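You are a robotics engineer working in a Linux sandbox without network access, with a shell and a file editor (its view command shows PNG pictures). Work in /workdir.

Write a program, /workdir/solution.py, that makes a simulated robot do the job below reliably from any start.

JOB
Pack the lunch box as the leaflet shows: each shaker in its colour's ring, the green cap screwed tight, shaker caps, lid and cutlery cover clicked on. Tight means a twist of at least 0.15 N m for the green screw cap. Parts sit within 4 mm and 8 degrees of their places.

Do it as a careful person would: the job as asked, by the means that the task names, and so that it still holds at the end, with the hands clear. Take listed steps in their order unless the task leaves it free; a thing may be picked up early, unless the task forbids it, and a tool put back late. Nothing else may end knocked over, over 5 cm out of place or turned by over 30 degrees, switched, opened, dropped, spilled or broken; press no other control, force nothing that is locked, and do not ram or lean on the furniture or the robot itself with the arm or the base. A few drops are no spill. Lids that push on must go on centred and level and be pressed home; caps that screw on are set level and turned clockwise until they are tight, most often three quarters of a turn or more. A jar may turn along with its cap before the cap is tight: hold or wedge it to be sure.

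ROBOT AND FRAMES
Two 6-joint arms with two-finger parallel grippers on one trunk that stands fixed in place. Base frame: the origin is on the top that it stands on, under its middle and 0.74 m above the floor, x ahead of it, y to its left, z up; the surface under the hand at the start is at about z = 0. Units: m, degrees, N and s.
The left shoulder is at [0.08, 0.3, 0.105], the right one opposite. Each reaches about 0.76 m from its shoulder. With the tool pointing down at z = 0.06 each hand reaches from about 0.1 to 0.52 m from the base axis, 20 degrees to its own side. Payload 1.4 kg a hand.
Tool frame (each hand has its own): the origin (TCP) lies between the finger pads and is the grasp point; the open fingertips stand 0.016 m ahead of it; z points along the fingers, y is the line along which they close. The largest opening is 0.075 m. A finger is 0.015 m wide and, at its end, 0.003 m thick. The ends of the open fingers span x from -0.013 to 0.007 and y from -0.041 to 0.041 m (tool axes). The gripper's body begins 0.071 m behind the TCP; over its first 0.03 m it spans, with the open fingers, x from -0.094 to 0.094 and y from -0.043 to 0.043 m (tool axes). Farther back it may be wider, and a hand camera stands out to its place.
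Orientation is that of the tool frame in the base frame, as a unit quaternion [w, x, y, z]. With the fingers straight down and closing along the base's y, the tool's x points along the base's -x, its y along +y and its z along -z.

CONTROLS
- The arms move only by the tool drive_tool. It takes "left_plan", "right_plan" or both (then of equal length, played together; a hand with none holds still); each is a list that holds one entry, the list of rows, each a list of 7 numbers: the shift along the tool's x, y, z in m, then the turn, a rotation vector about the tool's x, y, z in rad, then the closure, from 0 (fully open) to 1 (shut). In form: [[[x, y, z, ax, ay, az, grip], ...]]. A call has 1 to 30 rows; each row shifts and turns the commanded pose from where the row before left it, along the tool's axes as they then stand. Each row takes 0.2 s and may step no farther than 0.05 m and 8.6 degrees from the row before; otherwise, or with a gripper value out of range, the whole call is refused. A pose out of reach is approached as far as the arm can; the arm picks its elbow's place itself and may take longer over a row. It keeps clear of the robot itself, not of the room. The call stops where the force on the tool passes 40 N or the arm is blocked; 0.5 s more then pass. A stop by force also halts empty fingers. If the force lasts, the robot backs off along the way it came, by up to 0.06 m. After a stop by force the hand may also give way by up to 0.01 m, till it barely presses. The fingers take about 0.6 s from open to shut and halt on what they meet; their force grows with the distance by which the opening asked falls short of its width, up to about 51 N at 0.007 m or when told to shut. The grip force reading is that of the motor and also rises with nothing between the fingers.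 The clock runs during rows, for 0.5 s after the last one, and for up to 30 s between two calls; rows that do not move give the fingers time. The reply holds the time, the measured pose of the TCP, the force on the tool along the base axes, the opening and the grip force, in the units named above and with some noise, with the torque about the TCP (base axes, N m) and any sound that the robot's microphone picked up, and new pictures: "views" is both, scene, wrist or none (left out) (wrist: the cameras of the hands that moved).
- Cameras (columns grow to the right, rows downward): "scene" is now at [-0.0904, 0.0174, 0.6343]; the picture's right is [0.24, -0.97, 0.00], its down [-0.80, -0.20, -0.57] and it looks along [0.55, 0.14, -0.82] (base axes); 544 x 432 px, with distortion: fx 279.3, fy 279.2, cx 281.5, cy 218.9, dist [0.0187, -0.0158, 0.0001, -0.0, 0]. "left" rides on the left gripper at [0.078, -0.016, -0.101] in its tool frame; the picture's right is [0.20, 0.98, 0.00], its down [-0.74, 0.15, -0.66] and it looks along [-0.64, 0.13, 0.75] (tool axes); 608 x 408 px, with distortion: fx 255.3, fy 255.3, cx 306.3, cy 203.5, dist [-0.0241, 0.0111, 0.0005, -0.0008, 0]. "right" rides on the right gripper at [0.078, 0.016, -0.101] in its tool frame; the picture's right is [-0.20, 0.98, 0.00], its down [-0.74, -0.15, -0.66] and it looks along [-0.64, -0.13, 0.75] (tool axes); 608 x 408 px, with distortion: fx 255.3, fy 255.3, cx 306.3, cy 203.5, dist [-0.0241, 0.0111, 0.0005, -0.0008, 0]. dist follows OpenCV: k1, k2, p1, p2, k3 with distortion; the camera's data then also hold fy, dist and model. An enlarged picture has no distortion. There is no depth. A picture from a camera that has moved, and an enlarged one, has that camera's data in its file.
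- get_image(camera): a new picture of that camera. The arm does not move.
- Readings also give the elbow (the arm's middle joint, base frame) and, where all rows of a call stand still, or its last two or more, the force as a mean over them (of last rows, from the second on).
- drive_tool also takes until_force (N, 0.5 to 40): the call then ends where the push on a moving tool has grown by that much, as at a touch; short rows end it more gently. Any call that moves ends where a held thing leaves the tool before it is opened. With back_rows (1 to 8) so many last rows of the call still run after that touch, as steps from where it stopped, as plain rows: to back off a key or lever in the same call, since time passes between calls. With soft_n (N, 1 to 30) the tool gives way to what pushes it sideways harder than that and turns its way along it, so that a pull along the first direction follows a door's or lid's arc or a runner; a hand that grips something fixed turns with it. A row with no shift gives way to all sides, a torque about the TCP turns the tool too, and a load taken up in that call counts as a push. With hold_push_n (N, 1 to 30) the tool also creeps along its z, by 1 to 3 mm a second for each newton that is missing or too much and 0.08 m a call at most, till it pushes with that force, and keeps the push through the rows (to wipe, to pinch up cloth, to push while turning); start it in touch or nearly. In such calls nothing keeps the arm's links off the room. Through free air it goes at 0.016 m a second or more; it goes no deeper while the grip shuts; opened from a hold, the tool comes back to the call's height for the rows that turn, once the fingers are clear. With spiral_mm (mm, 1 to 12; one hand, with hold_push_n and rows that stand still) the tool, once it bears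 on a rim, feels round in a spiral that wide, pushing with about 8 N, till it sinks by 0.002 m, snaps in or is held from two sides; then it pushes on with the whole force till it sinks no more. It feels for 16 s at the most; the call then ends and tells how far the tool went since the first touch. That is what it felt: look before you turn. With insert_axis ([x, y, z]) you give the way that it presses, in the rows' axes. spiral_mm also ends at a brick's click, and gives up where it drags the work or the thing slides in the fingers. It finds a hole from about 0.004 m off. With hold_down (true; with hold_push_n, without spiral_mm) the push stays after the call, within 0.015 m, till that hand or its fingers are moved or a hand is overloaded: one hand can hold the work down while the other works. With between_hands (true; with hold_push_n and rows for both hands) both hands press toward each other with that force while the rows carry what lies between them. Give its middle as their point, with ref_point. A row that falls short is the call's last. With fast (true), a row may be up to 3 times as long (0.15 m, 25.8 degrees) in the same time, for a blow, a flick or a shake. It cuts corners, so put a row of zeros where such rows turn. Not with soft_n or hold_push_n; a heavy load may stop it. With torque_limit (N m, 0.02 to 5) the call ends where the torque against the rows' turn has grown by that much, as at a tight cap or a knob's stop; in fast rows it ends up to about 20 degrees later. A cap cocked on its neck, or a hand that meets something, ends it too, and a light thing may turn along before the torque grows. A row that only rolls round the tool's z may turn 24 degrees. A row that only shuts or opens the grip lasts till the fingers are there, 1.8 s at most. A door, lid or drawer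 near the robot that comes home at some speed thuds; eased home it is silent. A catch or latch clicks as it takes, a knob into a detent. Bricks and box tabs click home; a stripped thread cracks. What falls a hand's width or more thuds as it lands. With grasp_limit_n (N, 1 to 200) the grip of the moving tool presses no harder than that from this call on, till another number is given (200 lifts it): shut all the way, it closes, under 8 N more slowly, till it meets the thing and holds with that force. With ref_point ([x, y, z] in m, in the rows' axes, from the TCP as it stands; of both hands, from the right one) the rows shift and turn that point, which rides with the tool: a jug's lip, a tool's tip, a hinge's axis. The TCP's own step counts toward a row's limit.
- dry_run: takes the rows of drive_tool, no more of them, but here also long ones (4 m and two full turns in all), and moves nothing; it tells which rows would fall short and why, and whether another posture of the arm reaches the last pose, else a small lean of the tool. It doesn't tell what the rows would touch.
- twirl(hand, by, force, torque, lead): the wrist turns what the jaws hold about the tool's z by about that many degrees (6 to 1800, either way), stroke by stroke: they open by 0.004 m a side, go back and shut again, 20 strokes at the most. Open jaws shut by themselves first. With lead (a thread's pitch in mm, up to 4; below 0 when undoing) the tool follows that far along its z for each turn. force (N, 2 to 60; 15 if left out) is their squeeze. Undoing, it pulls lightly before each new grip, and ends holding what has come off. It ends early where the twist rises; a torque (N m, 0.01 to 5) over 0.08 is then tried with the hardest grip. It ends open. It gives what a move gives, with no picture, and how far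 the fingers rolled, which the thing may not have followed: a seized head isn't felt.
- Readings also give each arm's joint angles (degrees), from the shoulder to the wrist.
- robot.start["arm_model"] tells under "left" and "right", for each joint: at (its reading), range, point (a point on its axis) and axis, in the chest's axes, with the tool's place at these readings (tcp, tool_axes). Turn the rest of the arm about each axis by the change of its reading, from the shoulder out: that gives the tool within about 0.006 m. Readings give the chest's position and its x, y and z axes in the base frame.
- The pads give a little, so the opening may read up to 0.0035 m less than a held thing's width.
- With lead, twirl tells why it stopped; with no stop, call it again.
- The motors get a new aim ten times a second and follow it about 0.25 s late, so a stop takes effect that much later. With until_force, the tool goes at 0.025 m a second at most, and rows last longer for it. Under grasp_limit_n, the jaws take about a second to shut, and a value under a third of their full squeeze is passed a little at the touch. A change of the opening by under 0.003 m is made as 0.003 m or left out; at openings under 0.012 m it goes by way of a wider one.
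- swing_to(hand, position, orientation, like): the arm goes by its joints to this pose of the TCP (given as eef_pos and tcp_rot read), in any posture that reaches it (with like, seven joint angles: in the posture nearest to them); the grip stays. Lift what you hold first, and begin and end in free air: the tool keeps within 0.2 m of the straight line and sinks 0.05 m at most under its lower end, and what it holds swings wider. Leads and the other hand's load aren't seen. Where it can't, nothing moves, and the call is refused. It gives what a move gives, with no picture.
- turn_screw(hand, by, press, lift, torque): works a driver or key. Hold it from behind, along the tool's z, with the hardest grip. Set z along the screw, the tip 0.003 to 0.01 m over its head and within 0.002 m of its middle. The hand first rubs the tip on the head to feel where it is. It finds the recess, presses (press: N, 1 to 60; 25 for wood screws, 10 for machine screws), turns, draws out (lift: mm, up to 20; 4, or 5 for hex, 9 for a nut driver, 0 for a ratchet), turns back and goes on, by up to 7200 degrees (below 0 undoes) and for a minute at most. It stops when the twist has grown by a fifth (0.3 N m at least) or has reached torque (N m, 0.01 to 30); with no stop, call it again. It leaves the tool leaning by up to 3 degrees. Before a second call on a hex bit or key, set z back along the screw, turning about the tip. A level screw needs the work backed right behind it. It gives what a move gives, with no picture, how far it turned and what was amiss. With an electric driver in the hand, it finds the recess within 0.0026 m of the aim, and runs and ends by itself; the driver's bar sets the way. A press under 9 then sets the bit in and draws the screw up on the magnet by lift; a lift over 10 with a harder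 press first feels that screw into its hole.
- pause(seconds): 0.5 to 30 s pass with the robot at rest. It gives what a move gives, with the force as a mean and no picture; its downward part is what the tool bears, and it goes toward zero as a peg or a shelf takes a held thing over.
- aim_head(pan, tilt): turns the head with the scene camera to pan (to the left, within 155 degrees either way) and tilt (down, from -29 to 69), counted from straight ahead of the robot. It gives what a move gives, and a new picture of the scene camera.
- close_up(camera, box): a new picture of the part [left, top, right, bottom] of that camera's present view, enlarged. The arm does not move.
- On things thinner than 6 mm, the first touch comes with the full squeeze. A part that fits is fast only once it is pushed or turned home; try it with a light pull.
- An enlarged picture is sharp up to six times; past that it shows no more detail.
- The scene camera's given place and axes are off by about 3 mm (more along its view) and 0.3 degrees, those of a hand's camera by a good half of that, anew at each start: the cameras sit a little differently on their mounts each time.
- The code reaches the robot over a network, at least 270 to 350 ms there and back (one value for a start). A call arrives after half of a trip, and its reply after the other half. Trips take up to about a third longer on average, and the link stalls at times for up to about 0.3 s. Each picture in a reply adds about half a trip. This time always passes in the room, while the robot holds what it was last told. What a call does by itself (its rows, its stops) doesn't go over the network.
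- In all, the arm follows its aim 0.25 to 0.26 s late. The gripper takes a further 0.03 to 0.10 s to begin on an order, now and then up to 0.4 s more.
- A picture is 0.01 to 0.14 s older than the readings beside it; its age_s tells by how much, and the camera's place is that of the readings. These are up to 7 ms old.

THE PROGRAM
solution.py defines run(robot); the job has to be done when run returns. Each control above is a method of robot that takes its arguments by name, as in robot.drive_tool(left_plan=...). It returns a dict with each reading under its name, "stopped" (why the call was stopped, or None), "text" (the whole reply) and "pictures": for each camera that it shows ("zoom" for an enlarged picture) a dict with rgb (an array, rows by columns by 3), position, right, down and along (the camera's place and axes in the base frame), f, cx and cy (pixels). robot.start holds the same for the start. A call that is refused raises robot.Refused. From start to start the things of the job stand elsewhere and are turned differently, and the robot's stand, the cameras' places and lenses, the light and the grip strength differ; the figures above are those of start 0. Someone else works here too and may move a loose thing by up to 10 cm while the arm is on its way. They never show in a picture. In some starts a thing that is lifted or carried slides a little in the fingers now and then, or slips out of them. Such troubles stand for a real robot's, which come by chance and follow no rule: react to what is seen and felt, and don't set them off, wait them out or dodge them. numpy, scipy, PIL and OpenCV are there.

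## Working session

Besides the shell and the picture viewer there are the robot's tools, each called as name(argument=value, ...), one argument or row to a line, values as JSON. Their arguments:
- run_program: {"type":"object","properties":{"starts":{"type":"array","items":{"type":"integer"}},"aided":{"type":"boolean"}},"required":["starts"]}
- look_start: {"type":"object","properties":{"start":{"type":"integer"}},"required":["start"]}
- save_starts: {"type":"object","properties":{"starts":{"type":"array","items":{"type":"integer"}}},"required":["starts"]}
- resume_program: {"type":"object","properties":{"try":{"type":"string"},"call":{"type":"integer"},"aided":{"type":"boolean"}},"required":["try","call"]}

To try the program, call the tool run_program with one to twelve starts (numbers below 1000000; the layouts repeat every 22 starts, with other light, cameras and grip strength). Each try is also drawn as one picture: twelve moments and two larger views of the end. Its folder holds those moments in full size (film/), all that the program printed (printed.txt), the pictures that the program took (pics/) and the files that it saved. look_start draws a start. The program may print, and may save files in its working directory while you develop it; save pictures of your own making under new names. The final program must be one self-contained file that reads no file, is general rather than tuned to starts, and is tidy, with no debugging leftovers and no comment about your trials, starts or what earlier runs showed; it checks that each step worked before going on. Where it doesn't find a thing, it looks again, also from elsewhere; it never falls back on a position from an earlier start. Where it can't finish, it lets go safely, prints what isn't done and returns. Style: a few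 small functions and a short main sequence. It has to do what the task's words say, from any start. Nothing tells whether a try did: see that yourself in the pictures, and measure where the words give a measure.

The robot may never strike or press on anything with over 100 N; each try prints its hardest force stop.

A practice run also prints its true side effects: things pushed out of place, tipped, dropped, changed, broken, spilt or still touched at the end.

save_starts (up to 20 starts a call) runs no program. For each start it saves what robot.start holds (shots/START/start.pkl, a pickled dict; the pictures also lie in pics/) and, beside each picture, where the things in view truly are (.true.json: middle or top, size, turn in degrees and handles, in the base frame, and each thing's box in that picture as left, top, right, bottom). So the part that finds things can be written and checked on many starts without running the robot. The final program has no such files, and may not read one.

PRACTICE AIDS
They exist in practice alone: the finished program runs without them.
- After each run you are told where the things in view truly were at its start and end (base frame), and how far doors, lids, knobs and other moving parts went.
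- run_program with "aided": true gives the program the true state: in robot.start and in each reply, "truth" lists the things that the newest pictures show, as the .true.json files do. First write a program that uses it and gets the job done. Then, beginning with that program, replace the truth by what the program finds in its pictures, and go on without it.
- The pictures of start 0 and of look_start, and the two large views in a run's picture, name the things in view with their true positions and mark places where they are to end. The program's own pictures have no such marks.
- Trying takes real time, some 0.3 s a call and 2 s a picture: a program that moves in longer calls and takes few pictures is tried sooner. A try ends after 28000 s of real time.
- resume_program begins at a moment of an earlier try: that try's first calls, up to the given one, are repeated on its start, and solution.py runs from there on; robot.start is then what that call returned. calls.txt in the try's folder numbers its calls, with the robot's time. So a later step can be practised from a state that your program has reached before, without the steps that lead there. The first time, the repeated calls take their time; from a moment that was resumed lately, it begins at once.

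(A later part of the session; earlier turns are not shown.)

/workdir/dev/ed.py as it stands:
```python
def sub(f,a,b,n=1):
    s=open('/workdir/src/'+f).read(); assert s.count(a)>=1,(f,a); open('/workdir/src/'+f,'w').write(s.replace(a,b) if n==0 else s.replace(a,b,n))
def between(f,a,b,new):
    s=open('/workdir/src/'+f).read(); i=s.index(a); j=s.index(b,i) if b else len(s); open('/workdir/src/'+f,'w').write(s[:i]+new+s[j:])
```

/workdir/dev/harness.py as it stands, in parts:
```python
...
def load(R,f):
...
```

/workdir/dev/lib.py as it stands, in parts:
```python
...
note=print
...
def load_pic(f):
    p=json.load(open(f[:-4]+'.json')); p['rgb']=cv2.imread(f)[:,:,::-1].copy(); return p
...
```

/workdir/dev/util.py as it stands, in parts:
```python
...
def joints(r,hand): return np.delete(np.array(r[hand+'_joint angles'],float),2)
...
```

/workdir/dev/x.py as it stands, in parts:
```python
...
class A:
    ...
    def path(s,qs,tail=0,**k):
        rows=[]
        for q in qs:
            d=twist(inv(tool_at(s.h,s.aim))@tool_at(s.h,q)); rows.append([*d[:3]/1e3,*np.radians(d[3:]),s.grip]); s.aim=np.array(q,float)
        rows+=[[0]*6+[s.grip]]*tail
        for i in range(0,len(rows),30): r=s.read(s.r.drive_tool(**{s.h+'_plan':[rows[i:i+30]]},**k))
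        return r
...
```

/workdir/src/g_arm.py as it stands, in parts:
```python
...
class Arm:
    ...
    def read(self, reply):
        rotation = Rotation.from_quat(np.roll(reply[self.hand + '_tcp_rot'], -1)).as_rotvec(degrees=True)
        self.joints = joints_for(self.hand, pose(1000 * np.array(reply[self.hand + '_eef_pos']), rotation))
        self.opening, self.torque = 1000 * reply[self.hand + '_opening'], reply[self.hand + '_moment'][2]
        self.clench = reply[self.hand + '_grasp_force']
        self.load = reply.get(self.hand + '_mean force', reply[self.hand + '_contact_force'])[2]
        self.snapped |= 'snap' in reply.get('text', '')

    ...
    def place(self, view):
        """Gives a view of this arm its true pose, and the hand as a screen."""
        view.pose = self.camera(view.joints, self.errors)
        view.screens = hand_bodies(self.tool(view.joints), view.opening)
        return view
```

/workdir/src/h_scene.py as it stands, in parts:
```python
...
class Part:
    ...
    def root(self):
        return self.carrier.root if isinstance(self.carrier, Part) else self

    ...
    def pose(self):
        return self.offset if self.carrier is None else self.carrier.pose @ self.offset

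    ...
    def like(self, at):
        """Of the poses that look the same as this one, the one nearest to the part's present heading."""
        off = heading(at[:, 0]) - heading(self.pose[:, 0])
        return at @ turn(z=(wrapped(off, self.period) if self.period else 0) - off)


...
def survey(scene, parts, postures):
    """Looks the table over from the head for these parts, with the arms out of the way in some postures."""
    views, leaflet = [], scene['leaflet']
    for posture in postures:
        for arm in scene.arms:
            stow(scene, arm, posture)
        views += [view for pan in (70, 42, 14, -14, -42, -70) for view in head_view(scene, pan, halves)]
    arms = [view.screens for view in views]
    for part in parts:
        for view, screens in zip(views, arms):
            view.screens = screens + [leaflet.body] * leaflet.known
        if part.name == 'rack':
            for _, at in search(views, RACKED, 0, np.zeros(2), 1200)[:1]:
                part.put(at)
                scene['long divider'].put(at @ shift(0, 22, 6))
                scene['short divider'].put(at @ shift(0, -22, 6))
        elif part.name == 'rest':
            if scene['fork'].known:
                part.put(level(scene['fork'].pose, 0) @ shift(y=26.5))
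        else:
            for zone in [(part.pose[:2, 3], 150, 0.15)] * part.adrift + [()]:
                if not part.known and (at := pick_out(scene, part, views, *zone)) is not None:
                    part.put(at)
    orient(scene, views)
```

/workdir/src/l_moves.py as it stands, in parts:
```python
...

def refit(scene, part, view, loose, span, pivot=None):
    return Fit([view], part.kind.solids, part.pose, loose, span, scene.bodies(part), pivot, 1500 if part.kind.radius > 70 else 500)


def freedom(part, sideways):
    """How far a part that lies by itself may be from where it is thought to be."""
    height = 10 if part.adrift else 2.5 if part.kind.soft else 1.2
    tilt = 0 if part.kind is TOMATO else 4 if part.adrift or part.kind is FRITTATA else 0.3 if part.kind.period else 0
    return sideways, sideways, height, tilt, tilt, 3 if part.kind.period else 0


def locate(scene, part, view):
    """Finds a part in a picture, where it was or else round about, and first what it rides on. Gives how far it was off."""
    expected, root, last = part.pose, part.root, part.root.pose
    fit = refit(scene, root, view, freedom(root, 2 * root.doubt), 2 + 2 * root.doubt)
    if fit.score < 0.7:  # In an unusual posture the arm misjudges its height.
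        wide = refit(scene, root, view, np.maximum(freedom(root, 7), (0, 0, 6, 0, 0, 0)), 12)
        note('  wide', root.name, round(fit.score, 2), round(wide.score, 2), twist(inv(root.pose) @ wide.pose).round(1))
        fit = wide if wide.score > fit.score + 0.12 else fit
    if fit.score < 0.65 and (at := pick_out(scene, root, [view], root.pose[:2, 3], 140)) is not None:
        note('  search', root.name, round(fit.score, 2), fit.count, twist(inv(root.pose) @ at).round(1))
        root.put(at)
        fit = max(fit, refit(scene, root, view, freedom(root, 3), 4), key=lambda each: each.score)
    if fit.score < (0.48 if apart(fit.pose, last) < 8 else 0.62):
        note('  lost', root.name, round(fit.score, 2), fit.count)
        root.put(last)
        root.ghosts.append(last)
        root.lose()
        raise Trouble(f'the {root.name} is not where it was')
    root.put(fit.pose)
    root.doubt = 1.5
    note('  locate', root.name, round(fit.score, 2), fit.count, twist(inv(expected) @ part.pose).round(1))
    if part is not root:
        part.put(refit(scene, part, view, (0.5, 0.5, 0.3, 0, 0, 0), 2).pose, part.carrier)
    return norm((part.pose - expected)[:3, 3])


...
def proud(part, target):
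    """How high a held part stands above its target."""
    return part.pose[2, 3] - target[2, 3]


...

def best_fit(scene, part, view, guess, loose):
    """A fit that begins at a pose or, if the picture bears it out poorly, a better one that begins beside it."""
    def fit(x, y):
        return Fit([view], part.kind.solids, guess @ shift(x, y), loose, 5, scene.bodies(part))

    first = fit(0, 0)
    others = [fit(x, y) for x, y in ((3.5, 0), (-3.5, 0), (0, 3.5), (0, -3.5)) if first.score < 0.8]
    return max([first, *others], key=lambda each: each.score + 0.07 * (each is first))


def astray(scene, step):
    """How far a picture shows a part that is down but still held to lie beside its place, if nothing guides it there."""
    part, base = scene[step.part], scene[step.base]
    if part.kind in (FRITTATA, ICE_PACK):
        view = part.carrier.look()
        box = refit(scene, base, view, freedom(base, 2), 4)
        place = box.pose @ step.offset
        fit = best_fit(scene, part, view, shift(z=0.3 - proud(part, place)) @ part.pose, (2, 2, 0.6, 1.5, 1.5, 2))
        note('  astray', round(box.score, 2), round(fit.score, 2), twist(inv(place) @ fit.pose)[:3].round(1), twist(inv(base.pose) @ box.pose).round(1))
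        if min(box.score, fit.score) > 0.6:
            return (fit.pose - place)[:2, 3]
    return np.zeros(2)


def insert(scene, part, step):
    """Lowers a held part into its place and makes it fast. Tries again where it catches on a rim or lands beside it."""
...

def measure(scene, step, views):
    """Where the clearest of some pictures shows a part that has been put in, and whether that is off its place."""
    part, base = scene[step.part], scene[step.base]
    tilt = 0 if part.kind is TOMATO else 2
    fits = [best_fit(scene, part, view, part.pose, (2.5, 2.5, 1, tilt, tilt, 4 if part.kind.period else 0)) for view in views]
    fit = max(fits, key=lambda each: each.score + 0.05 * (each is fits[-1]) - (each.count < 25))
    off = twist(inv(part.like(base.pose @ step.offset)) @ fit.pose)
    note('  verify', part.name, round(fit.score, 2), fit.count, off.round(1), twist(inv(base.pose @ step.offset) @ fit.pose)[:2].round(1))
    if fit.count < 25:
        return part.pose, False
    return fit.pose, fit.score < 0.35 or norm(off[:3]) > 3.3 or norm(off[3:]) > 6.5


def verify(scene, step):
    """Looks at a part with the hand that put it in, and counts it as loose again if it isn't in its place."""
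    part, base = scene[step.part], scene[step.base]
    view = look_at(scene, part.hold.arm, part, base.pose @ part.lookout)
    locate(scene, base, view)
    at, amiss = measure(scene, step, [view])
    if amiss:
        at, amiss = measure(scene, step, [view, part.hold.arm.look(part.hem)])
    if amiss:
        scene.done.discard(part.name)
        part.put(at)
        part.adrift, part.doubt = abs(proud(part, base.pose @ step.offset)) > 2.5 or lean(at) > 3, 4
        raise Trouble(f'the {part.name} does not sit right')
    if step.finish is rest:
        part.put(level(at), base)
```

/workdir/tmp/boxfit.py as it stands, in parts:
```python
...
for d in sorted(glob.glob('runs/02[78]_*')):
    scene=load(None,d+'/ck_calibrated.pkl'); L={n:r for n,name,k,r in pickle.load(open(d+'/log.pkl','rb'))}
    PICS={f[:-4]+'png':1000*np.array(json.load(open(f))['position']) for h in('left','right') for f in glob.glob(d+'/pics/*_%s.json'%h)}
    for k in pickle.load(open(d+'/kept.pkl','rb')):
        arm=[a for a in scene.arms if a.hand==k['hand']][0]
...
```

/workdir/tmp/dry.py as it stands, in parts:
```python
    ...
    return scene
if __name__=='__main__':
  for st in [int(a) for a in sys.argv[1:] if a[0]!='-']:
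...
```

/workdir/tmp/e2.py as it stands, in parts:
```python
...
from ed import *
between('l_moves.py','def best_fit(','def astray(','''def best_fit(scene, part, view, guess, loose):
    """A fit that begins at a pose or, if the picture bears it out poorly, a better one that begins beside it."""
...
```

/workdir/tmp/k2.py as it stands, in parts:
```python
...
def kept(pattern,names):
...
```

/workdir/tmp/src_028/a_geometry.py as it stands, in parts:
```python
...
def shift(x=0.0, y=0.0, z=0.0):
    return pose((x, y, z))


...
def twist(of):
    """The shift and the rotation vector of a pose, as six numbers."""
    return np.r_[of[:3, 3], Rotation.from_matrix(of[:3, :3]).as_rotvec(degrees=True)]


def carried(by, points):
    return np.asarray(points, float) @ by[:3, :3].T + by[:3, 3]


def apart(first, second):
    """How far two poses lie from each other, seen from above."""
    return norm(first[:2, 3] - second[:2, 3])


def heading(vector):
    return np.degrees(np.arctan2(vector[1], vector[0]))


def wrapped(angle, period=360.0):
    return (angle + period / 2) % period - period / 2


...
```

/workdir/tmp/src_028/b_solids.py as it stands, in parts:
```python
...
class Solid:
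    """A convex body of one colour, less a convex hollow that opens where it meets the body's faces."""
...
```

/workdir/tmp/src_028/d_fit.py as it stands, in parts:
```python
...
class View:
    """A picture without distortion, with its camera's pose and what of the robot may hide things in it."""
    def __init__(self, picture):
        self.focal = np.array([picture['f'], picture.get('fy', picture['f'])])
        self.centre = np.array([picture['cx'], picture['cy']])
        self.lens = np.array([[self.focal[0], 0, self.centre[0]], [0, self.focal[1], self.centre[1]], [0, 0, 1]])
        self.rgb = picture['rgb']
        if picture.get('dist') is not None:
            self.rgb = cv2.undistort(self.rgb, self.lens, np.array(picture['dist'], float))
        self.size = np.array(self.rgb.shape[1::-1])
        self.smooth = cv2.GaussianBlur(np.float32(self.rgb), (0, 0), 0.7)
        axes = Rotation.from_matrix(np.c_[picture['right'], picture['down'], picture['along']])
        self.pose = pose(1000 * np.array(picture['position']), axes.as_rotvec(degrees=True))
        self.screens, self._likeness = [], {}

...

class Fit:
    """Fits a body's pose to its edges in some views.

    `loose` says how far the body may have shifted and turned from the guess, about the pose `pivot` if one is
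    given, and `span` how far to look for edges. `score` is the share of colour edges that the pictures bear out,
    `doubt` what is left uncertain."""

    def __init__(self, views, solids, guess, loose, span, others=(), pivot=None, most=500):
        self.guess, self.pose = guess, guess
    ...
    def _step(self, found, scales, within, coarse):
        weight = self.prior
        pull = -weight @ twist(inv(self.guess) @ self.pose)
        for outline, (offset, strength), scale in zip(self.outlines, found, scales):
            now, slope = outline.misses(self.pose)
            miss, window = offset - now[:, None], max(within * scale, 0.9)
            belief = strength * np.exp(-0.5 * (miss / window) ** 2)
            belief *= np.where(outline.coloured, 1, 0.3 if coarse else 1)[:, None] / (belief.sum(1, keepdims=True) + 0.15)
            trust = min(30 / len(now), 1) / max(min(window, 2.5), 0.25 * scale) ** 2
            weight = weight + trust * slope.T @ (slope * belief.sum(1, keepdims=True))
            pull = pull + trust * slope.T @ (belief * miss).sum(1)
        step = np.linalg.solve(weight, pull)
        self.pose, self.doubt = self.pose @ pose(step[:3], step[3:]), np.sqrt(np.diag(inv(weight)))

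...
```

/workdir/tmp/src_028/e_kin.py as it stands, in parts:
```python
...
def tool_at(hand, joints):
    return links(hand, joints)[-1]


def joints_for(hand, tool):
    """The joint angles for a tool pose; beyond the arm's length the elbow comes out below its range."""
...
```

```bash
cd /workdir; cat > tmp/boxfit2.py <<'E'
import sys; sys.path.insert(0,'/workdir/dev')
from lib import *
import collections
rows=pickle.load(open('tmp/boxfit.pkl','rb'))
g=collections.defaultdict(list)
for d,n,name,h,T,P,F,_ in rows: g[d,h].append(twist(inv(T)@F[0][1]))
E0=[];EP=[];EB=[]
for d,n,name,h,T,P,F,_ in rows:
    if len(g[d,h])<4: continue
    m=np.median(g[d,h],0); e=lambda p:(twist(inv(T)@p)-m)[:3]
    b=max(F,key=lambda f:f[0]+.07*(f is F[0])); bb=max(F,key=lambda f:f[0])
    E0.append(e(F[0][1])); EP.append(e(P)); EB.append(e(b[1]))
    if apart(bb[1],F[0][1])>1: print(d[5:],n,name,'%.2f'%F[0][0],e(F[0][1]).round(1),'%.2f'%bb[0],e(bb[1]).round(1),'prior',e(P).round(1))
for E in(EP,E0,EB): E=np.array(E); print(len(E),E.std(0),np.percentile(norm(E[:,:2],axis=1),[50,90,97,100]))
E
python3 tmp/boxfit2.py; python3 dev/mont.py 2 0.62 runs/028_start55/fits/220_*box* runs/028_start71/fits/209_*box* runs/028_start69/fits/393_*box* runs/028_start81/fits/498_*box*
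```

```text
027_start31 213 ice pack 0.74 [-0.3 -0.4  0.5] 0.80 [ 3.  -0.5  0.5] prior [ 0.  -0.1  0.5]
027_start31 382 pot 0.74 [-0.7  0.  -0.1] 0.75 [-3.8  0.2  0.2] prior [ 0.1  0.4 -0.2]
027_start31 482 green cap 0.70 [-0.8  0.1  0. ] 0.82 [-2.8  0.1  0.1] prior [-0.4  0.3 -0.2]
027_start34 375 pot 0.75 [-0.1  0.2  0.6] 0.80 [-2.7  0.2  0.7] prior [0.2 0.3 0.6]
027_start39 233 ice pack 0.72 [-0.1  0.2  0. ] 0.74 [3.3 0.2 0. ] prior [-0.3  0.   0.6]
027_start40 527 green cap 0.62 [-0.2 -0.1  0.1] 0.68 [-2.4 -0.1  0. ] prior [-0.2  0.4  0. ]
027_start55 323 frittata 1 0.60 [0.3 0.2 0.1] 0.61 [-1.   0.8  0.8] prior [-1.7  0.5  1.3]
027_start55 334 frittata 1 0.64 [-0.2  0.   0.1] 0.71 [-1.5  1.4 -2. ] prior [-0.2  0.1  0.1]
027_start55 356 frittata 1 0.67 [ 0.   0.1 -0.1] 0.71 [-1.3  1.4 -2.1] prior [-0.2  0.  -0.1]
027_start55 385 frittata 1 0.59 [ 0.5 -0.1 -0.1] 0.67 [-1.7  1.1 -1.9] prior [ 0.   0.1 -0.1]
027_start74 157 frittata 1 0.81 [-1.  -0.4  1. ] 0.87 [ 1.6 -0.2  0.8] prior [-1.5 -0.2  2.8]
027_start74 263 tomato 1 0.69 [ 0.5 -0.4  0.4] 0.74 [-0.8  0.2  0.1] prior [-1.2  0.2  2.6]
028_start66 220 frittata 2 0.73 [ 0.9 -0.2  0.1] 0.75 [ 3.6 -0.5  0.2] prior [-0.6 -0.3  0.1]
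028_start67 186 frittata 2 0.81 [-0.1  0.4  0.7] 0.85 [3.  0.2 0.6] prior [0.2 0.1 0.2]
028_start68 461 green cap 0.77 [-0.1  0.2  0.1] 0.78 [-3.   0.3  0.1] prior [0.3 0.3 0. ]
028_start69 393 pot 0.68 [-0.1  0.   0.5] 0.75 [-3.6  0.1  0.7] prior [ 0.1 -0.1  0.4]
028_start71 209 frittata 1 0.45 [ 2.8 -1.5 -0.3] 0.90 [-0.4 -0.9 -0.3] prior [ 2.9 -1.7 -0.9]
028_start76 340 tomato 1 0.63 [0.2 0.2 0.2] 0.66 [-1.2  1.5  0. ] prior [-1.2  0.2  0. ]
028_start81 242 frittata 2 0.79 [-0.3  0.1  0.3] 0.80 [ 3.1 -0.   0.2] prior [-1.1 -0.2 -0.1]
028_start81 498 green cap 0.77 [-0.3  0.   0. ] 0.81 [-3.2  0.1  0.2] prior [ 0.1 -0.1 -0.1]
218 [0.76 0.61 0.54] [0.51 1.49 2.44 4.28]
218 [0.55 0.38 0.39] [0.42 1.08 1.52 3.21]
218 [0.57 0.39 0.43] [0.42 1.12 1.63 2.84]
```

View /workdir/tmp/a.png

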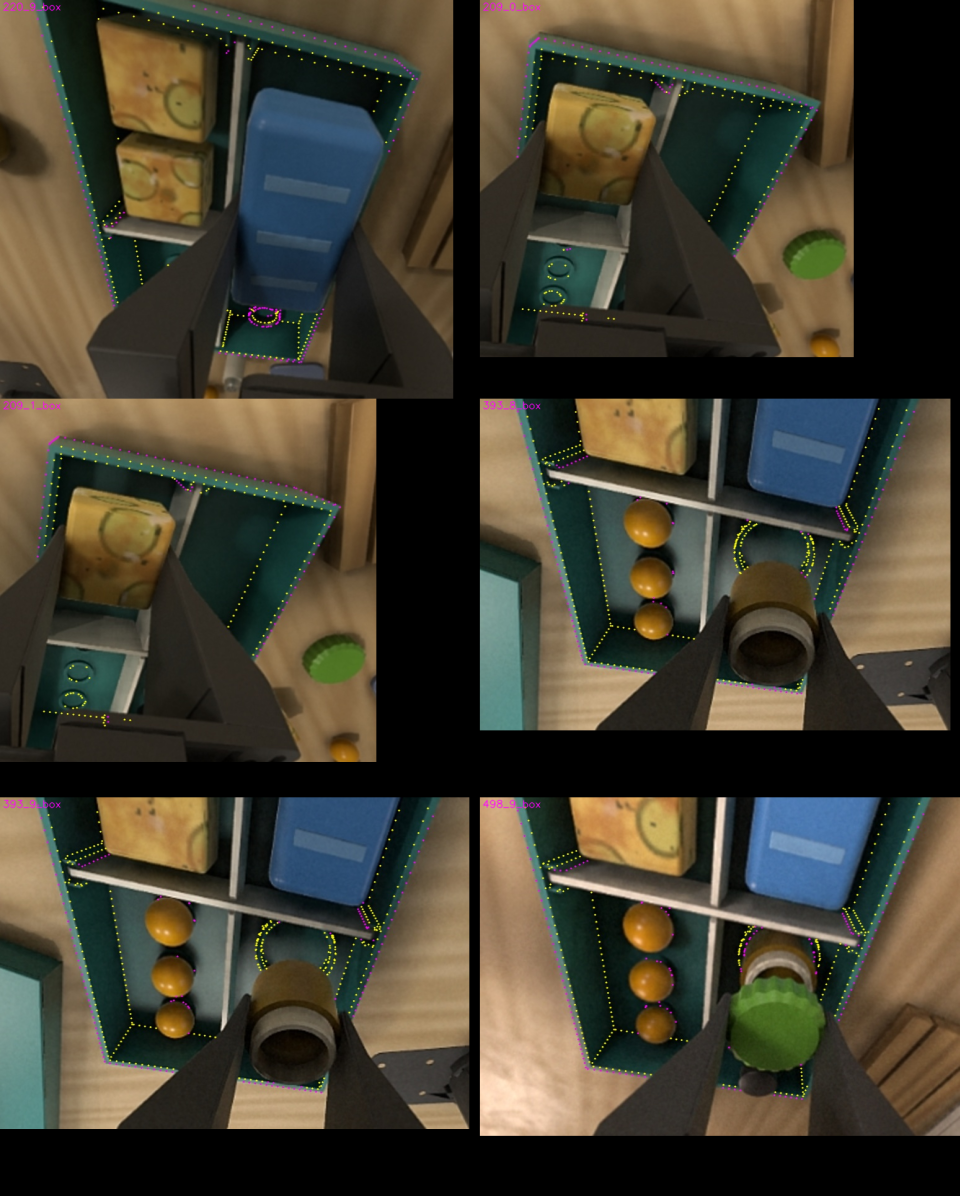

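```bash
cd /workdir; cat > tmp/boxfit3.py <<'E'
import sys; sys.path.insert(0,'/workdir/dev')
import os; os.chdir('/workdir/tmp')
from harness import *
os.chdir('/workdir')
import collections,inspect as I
rows={(r[0],r[1]):r for r in pickle.load(open('tmp/boxfit.pkl','rb'))}
g=collections.defaultdict(list)
for d,n,name,h,T,P,F,_ in rows.values(): g[d,h].append(twist(inv(T)@F[0][1]))
def data(step=1):
  for d in sorted({k[0] for k in rows}):
    scene=load(None,d+'/ck_calibrated.pkl')
    PICS={f[:-4]+'png':1000*np.array(json.load(open(f))['position']) for h in('left','right') for f in glob.glob(d+'/pics/*_%s.json'%h)}
    for k in pickle.load(open(d+'/kept.pkl','rb'))[::step]:
        if (d,k['n']) not in rows or len(g[d,k['hand']])<4: continue
        arm=[a for a in scene.arms if a.hand==k['hand']][0]
        eye=(tool_at(arm.hand,k['view']['joints'])@arm.stated_mount)[:3,3]; f=min(PICS,key=lambda f:norm(PICS[f]-eye))
        v=View(load_pic(f)); v.joints=joints_for(arm.hand,v.pose@inv(arm.stated_mount)); v.opening=k['view']['opening']; arm.place(v)
        m=np.median(g[d,k['hand']],0); T=rows[d,k['n']][4]@pose(m[:3],m[3:])
        if abs(wrapped(heading(T[:,0])-heading(k['parts']['box'][:,0])))>90: continue
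        P=dict(k['parts']); P[k['name']]=k['pose']
        inside=[n for n,p in P.items() if n not in('box',k['name']) and (abs(carried(inv(P['box']),p[:3,3])[:2])<(110,70)).all()]
        yield d,k['n'],k['name'],v,T,P,inside
src=open('src/d_fit.py').read(); src=src[src.index('class Fit'):]
def variant(a,b):
    assert a in src; H=dict(G); exec(src.replace(a,b),H); return H['Fit']
FB=variant("0.3 if coarse else 1","0.03 if coarse else 1")
loose=(3,3,1.2,.3,.3,3)
@lru_cache
def withdiv(k):
    return BOX.solids+[Solid('white',carried(s.offset,THINGS[s.part].solids[0].points)) for s in STEPS[:k]]
def bodies(P,inside,guess,but=()):
    return [(THINGS[n].solids,guess@inv(P['box'])@p if n in inside else p) for n,p in P.items() if n!='box' and n not in but]
def A(v,guess,P,ins): return Fit([v],BOX.solids,guess,loose,5,bodies(P,ins,guess),None,1500)
def B(v,guess,P,ins): return FB([v],BOX.solids,guess,loose,5,bodies(P,ins,guess),None,1500)
def C(v,guess,P,ins): return FB([v],BOX.solids,guess,loose,8,bodies(P,ins,guess),None,1500)
def D(v,guess,P,ins): return Fit([v],withdiv(2),guess,loose,5,bodies(P,ins,guess,('long divider','short divider')),None,1500)
def E_(v,guess,P,ins): return FB([v],withdiv(2),guess,loose,5,bodies(P,ins,guess,('long divider','short divider')),None,1500)
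if __name__=='__main__':
  V={n:globals()[n] for n in sys.argv[1:]}; R=collections.defaultdict(list); rng=np.random.default_rng(0)
  for d,n,name,v,T,P,ins in data():
    for off in((0,0,0),(3*rng.choice([-1,1]),rng.normal(0,1),rng.normal(0,.7)),(rng.normal(0,1),3*rng.choice([-1,1]),rng.normal(0,.7))):
        for k,f in V.items():
            r=f(v,T@shift(*off),P,ins); R[k,int(np.argmax(np.abs(off))+1 if any(off) else 0)].append(np.r_[twist(inv(T)@r.pose)[:3],r.score])
  for k,e in sorted(R.items()):
    e=np.array(e); r=norm(e[:,:2],axis=1); print(k,len(e),'mean',e[:,:3].mean(0),'sd',e[:,:3].std(0),np.percentile(r,[50,90,97,100]),'>1.8: %d'%(r>1.8).sum(),'score',np.percentile(e[:,3],[3,50]))
E
(python3 tmp/boxfit3.py A B C > tmp/o1.txt &  python3 tmp/boxfit3.py D E_ > tmp/o2.txt; wait); cat tmp/o1.txt tmp/o2.txt
```

```text
('A', 0) 218 mean [ 0.   -0.01  0.02] sd [0.5  0.36 0.34] [0.41 0.93 1.44 2.05] >1.8: 2 score [0.63 0.81]
('A', 1) 217 mean [ 0.11 -0.01 -0.01] sd [0.96 0.37 0.4 ] [0.48 1.83 2.79 3.28] >1.8: 22 score [0.59 0.78]
('A', 2) 219 mean [-0.09  0.08 -0.15] sd [0.73 0.54 0.59] [0.44 1.31 2.67 3.96] >1.8: 15 score [0.6  0.76]
('B', 0) 218 mean [ 0.02 -0.01  0.02] sd [0.53 0.36 0.34] [0.4  0.91 1.51 3.12] >1.8: 3 score [0.63 0.82]
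('B', 1) 217 mean [ 0.16 -0.02 -0.02] sd [0.9  0.36 0.39] [0.48 1.5  2.81 3.75] >1.8: 17 score [0.61 0.78]
('B', 2) 219 mean [-0.04  0.09 -0.13] sd [0.67 0.55 0.57] [0.43 1.25 2.37 3.92] >1.8: 11 score [0.6  0.77]
('C', 0) 218 mean [ 0.01 -0.01  0.02] sd [0.53 0.36 0.34] [0.4  0.95 1.52 2.67] >1.8: 3 score [0.63 0.81]
('C', 1) 217 mean [ 0.07 -0.01  0.01] sd [0.66 0.36 0.37] [0.43 1.17 2.06 3.02] >1.8: 8 score [0.61 0.78]
('C', 2) 219 mean [-0.01  0.01 -0.  ] sd [0.56 0.41 0.37] [0.42 1.   1.5  3.74] >1.8: 4 score [0.61 0.77]
('D', 0) 218 mean [-0.01 -0.02  0.06] sd [0.5  0.36 0.32] [0.41 0.94 1.41 2.28] >1.8: 3 score [0.66 0.83]
('D', 1) 217 mean [-0.   -0.02  0.05] sd [0.71 0.36 0.36] [0.44 1.16 2.25 3.  ] >1.8: 10 score [0.6  0.81]
('D', 2) 219 mean [-0.02  0.01  0.03] sd [0.53 0.42 0.41] [0.42 0.92 1.53 3.07] >1.8: 5 score [0.64 0.8 ]
('E_', 0) 218 mean [-0.01 -0.02  0.06] sd [0.5  0.36 0.32] [0.41 0.94 1.41 2.29] >1.8: 3 score [0.66 0.83]
('E_', 1) 217 mean [ 0.01 -0.02  0.06] sd [0.62 0.36 0.36] [0.44 1.07 1.83 3.01] >1.8: 7 score [0.64 0.81]
('E_', 2) 219 mean [-0.02 -0.    0.03] sd [0.52 0.37 0.4 ] [0.43 0.91 1.51 2.36] >1.8: 3 score [0.64 0.81]
```

```bash
cd /workdir; python3 - <<'E'
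s=open('tmp/boxfit3.py').read()
s=s.replace("if __name__","""FC=variant("0.3 if coarse else 1","0.1 if coarse else 1")
def F8(v,guess,P,ins): return FB([v],withdiv(2),guess,loose,8,bodies(P,ins,guess,('long divider','short divider')),None,1500)
def F11(v,guess,P,ins): return FB([v],withdiv(2),guess,loose,11,bodies(P,ins,guess,('long divider','short divider')),None,1500)
def G8(v,guess,P,ins): return FC([v],withdiv(2),guess,loose,8,bodies(P,ins,guess,('long divider','short divider')),None,1500)
def G11(v,guess,P,ins): return FC([v],BOX.solids,guess,loose,11,bodies(P,ins,guess),None,1500)
def A8(v,guess,P,ins): return Fit([v],BOX.solids,guess,loose,8,bodies(P,ins,guess),None,1500)
def A11(v,guess,P,ins): return Fit([v],BOX.solids,guess,loose,11,bodies(P,ins,guess),None,1500)
if __name__""")
open('tmp/boxfit3.py','w').write(s)
E
(python3 tmp/boxfit3.py F8 F11 A8 > tmp/o1.txt &  python3 tmp/boxfit3.py G8 G11 A11 > tmp/o2.txt; wait); cat tmp/o1.txt tmp/o2.txt
```

```text
('A8', 0) 218 mean [ 0.   -0.01  0.02] sd [0.5  0.36 0.34] [0.4  0.97 1.44 2.1 ] >1.8: 2 score [0.63 0.81]
('A8', 1) 217 mean [ 0.07 -0.01  0.01] sd [0.68 0.36 0.37] [0.42 1.21 2.02 2.86] >1.8: 9 score [0.61 0.78]
('A8', 2) 219 mean [-0.    0.    0.01] sd [0.52 0.38 0.36] [0.41 0.98 1.47 2.26] >1.8: 3 score [0.61 0.78]
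('F11', 0) 218 mean [-0.01 -0.02  0.06] sd [0.5  0.36 0.32] [0.41 0.96 1.4  2.28] >1.8: 3 score [0.66 0.83]
('F11', 1) 217 mean [-0.03 -0.02  0.06] sd [0.51 0.36 0.35] [0.42 0.93 1.42 2.29] >1.8: 3 score [0.64 0.81]
('F11', 2) 219 mean [-0.02 -0.01  0.05] sd [0.5  0.38 0.34] [0.42 0.96 1.42 2.35] >1.8: 3 score [0.64 0.81]
('F8', 0) 218 mean [-0.01 -0.02  0.06] sd [0.5  0.36 0.32] [0.41 0.94 1.4  2.28] >1.8: 3 score [0.66 0.83]
('F8', 1) 217 mean [-0.01 -0.02  0.06] sd [0.53 0.36 0.35] [0.42 0.98 1.46 2.31] >1.8: 3 score [0.64 0.81]
('F8', 2) 219 mean [-0.01 -0.01  0.05] sd [0.51 0.38 0.34] [0.42 0.94 1.42 2.37] >1.8: 3 score [0.64 0.81]
('A11', 0) 218 mean [ 0.   -0.01  0.02] sd [0.5  0.36 0.34] [0.4  0.98 1.46 2.11] >1.8: 2 score [0.63 0.81]
('A11', 1) 217 mean [ 0.05 -0.01  0.01] sd [0.62 0.36 0.37] [0.42 1.11 1.73 2.81] >1.8: 6 score [0.6  0.79]
('A11', 2) 219 mean [0.   0.   0.01] sd [0.5  0.38 0.36] [0.41 0.93 1.42 2.09] >1.8: 2 score [0.61 0.78]
('G11', 0) 218 mean [ 0.   -0.01  0.02] sd [0.51 0.36 0.34] [0.41 0.98 1.46 2.12] >1.8: 2 score [0.63 0.81]
('G11', 1) 217 mean [ 0.06 -0.01  0.01] sd [0.64 0.36 0.37] [0.42 1.13 1.85 2.8 ] >1.8: 7 score [0.6  0.78]
('G11', 2) 219 mean [ 0.   -0.    0.01] sd [0.51 0.38 0.36] [0.43 0.97 1.5  2.07] >1.8: 2 score [0.61 0.77]
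('G8', 0) 218 mean [-0.01 -0.02  0.06] sd [0.5  0.36 0.32] [0.41 0.95 1.4  2.28] >1.8: 3 score [0.66 0.83]
('G8', 1) 217 mean [-0.01 -0.02  0.06] sd [0.53 0.36 0.35] [0.42 0.98 1.46 2.31] >1.8: 3 score [0.64 0.81]
('G8', 2) 219 mean [-0.01 -0.01  0.05] sd [0.51 0.38 0.34] [0.43 0.94 1.41 2.38] >1.8: 3 score [0.64 0.81]
```

```bash
cd /workdir; cat > tmp/verfit.py <<'E'
import sys; sys.path.insert(0,'/workdir/dev')
import os; os.chdir('/workdir/tmp')
from harness import *
os.chdir('/workdir')
import collections,re
def data(pat):
  for d in sorted(glob.glob('runs/'+pat)):
    PICS={f[:-4]+'png':1000*np.array(json.load(open(f))['position']) for h in('left','right') for f in glob.glob(d+'/pics/*_%s.json'%h)}
    for step in STEPS:
        f=d+'/ck_%s.pkl'%step.part.replace(' ','_')
        if step.finish not in(rest,seat) or not os.path.exists(f): continue
        scene=load(None,f); part=scene[step.part]
        c=[(norm(PICS[p]-(tool_at(a.hand,a.joints)@a.stated_mount)[:3,3]),p,a) for a in scene.arms for p in PICS if a.hand in p and abs(a.joints-TUCKED).max()>5 and a.joints[0]>-140]
        e,p,arm=min(c,key=lambda x:x[0])
        if e>.5: continue
        v=View(load_pic(p)); v.joints=joints_for(arm.hand,v.pose@inv(arm.stated_mount)); v.opening=arm.opening; arm.place(v)
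        yield d,step,scene,part,v
R=collections.defaultdict(list); rng=np.random.default_rng(0)
for d,step,scene,part,v in data(sys.argv[1]):
    tilt=0 if part.kind is TOMATO else 2; loose=(2.5,2.5,1,tilt,tilt,4 if part.kind.period else 0); O=scene.bodies(part)
    ref=Fit([v],part.kind.solids,part.pose,loose,6,O)
    for k in range(3):
        a=rng.uniform(0,6.3); g=part.pose@shift(4.5*np.cos(a),4.5*np.sin(a))
        for nm,f in(('6',Fit([v],part.kind.solids,g,loose,6,O)),('11',Fit([v],part.kind.solids,g,loose,11,O)),('multi',best_fit(scene,part,v,g,loose))):
            R[part.name.rstrip(' 123').split()[-1],nm].append((apart(f.pose,ref.pose),norm((f.pose-g)[:3,3]),f.score))
    f=Fit([v],part.kind.solids,part.pose,loose,11,O); R[part.name.rstrip(' 123').split()[-1],'same11'].append((apart(f.pose,ref.pose),4,f.score))
for k,e in sorted(R.items()):
    e=np.array(e); print(k,len(e),np.percentile(e[:,0],[50,90,100]),'missed',((e[:,1]<3.3)&(e[:,2]>.35)).sum(),'score',np.percentile(e[:,2],[0,50]))
E
python3 tmp/verfit.py '028_*'
```

```text
('divider', '11') 60 [0.93 3.67 4.47] missed 20 score [0.66 0.91]
('divider', '6') 60 [1.27 4.46 5.71] missed 29 score [0.66 0.9 ]
('divider', 'multi') 60 [0.76 4.29 4.89] missed 24 score [0.77 0.9 ]
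('divider', 'same11') 20 [0.06 0.31 1.17] missed 0 score [0.78 0.95]
('fork', '11') 24 [0.12 0.7  1.77] missed 3 score [0.64 0.95]
('fork', '6') 24 [0.19 1.74 2.79] missed 8 score [0.71 0.94]
('fork', 'multi') 24 [0.21 1.75 2.78] missed 8 score [0.7  0.94]
('fork', 'same11') 8 [0.04 0.27 0.43] missed 0 score [0.76 0.95]
('frittata', '11') 60 [0.3  0.49 4.1 ] missed 1 score [0.56 0.91]
('frittata', '6') 60 [0.29 0.49 4.13] missed 1 score [0.56 0.91]
('frittata', 'multi') 60 [0.3  0.49 4.48] missed 1 score [0.56 0.92]
('frittata', 'same11') 20 [0.02 0.05 0.13] missed 0 score [0.57 0.9 ]
('pack', '11') 30 [0.19 1.34 9.78] missed 1 score [0.71 0.88]
('pack', '6') 30 [0.19 1.01 3.13] missed 2 score [0.77 0.87]
('pack', 'multi') 30 [0.19 1.05 3.19] missed 2 score [0.79 0.87]
('pack', 'same11') 10 [0.02 0.09 0.12] missed 0 score [0.71 0.88]
('pot', '11') 27 [0.66 0.76 1.22] missed 1 score [0.72 0.84]
('pot', '6') 27 [0.66 0.74 1.2 ] missed 1 score [0.72 0.83]
('pot', 'multi') 27 [0.66 0.76 1.2 ] missed 1 score [0.72 0.83]
('pot', 'same11') 9 [0.02 0.04 0.04] missed 0 score [0.74 0.83]
('shaker', '11') 60 [0.87 2.02 3.37] missed 18 score [0.53 0.87]
('shaker', '6') 60 [0.93 2.43 4.14] missed 18 score [0.28 0.83]
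('shaker', 'multi') 60 [0.77 1.57 3.36] missed 14 score [0.49 0.84]
('shaker', 'same11') 20 [0.1  0.29 2.16] missed 0 score [0.55 0.88]
('spoon', '11') 24 [0.07 0.17 0.28] missed 0 score [0.8  0.96]
('spoon', '6') 24 [0.07 1.24 2.87] missed 2 score [0.81 0.95]
('spoon', 'multi') 24 [0.08 1.81 2.87] missed 3 score [0.78 0.95]
('spoon', 'same11') 8 [0.01 0.03 0.05] missed 0 score [0.82 0.96]
('tomato', '11') 90 [0.14 0.32 0.66] missed 0 score [0.81 0.98]
('tomato', '6') 90 [0.14 0.32 0.44] missed 0 score [0.82 0.98]
('tomato', 'multi') 90 [0.13 0.3  0.45] missed 0 score [0.81 0.98]
('tomato', 'same11') 30 [0.01 0.06 0.09] missed 0 score [0.83 0.98]
```

```bash
cd /workdir; cat > tmp/e3.py <<'E'
import sys; sys.path.insert(0,'/workdir/dev')
from ed import *
between('l_moves.py','def best_fit(','def astray(','')
sub('l_moves.py',"""        box = refit(scene, base, view, freedom(base, 2), 4)
""","""        box = refit(scene, base, view, freedom(base, 2), 9)
""")
sub('l_moves.py',"""        fit = best_fit(scene, part, view, shift(z=0.3 - proud(part, place)) @ part.pose, (2, 2, 0.6, 1.5, 1.5, 2))
""","""        fit = Fit([view], part.kind.solids, shift(z=0.3 - proud(part, place)) @ part.pose, (2, 2, 0.6, 1.5, 1.5, 2), 6, scene.bodies(part))
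""")
between('l_moves.py','def measure(','def verify(','''def measure(scene, step, views):
    """Where the clearest of some pictures shows a part that has been put in, and whether that is off its place."""
    part, base = scene[step.part], scene[step.base]
    tilt = 0 if part.kind is TOMATO else 2
    at, score = part.pose, None
    for view in views:
        guess = at if score and score > 0.6 else part.pose
        fit = Fit([view], part.kind.solids, guess, (2.5, 2.5, 1, tilt, tilt, 4 if part.kind.period else 0), 8, scene.bodies(part))
        if fit.count >= 25 and (score is None or fit.score > score - 0.05):
            at, score = fit.pose, fit.score
    off = twist(inv(part.like(base.pose @ step.offset)) @ at)
    note('  verify', part.name, score and round(score, 2), fit.count, off.round(1), twist(inv(base.pose @ step.offset) @ at)[:2].round(1))
    return at, score is not None and (score < 0.35 or norm(off[:3]) > 3.3 or norm(off[3:]) > 6.5)


''')
between('l_moves.py','def refit(','def freedom(','''def refit(scene, part, view, loose, span, pivot=None):
    """Fits a part to a picture; the box together with its dividers."""
    riders = [other for other in scene.parts.values() if other.carrier is part and other.kind.thin]
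    solids = part.kind.solids + [Solid('white', carried(rider.offset, rider.kind.solids[0].points)) for rider in riders]
    return Fit([view], solids, part.pose, loose, span, scene.bodies(part, *riders), pivot, 1500 if part.kind.radius > 70 else 500)


''')
sub('l_moves.py',"""    fit = refit(scene, root, view, freedom(root, 2 * root.doubt), 2 + 2 * root.doubt)
    if fit.score < 0.7:""","""    fit = refit(scene, root, view, freedom(root, 2 * root.doubt), max(2 + 2 * root.doubt, 10 if root.kind in (BOX, LID) else 6))
    if fit.score < 0.7:""")
E
python3 tmp/e3.py; python3 tmp/dry.py 67 2>&1 | cut -c1-900; cat solution.py; rm -rf runs/029* runs/030* runs/02[0-3]_*; df -h /workdir | tail -1
```

```text
67 [311. 265. -87.] 20s 480 calls | longD 3 l0.0 | shortD 6 l24.0 | F1 10 l24.0 | F2 4 l0.0 | ice pack 4 l0.0 | T1 6 l-0.13 | T2 1 l0.0 | T3 3 l0.0 | pepper 2 l0.0 | salt 1 l12.0 | pot 2 l0.0 | black cap 1 l0.0 | white cap 9 r-12.0* | white cap 0 l0.0 | green cap 2 l0.0 | lid 0 l0.0 | spoon 19 l0.0 | fork 19 l0.0 | cover 10 l45.0
import sys; sys.path.insert(0,'/workdir/dev')
from harness import *
@main
def run(R):
    scene=R.scene=Scene(R)
    get_ready(scene); save(scene,'calibrated')
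    R.aim_head(pan=heading(scene['box'].pose[:,3]-HEAD)*.6,tilt=55)
    log('survey',survey_errors(R,scene))
    work(scene); finish(scene)
/dev/vda        252G  5.7G   76G   7% /
```

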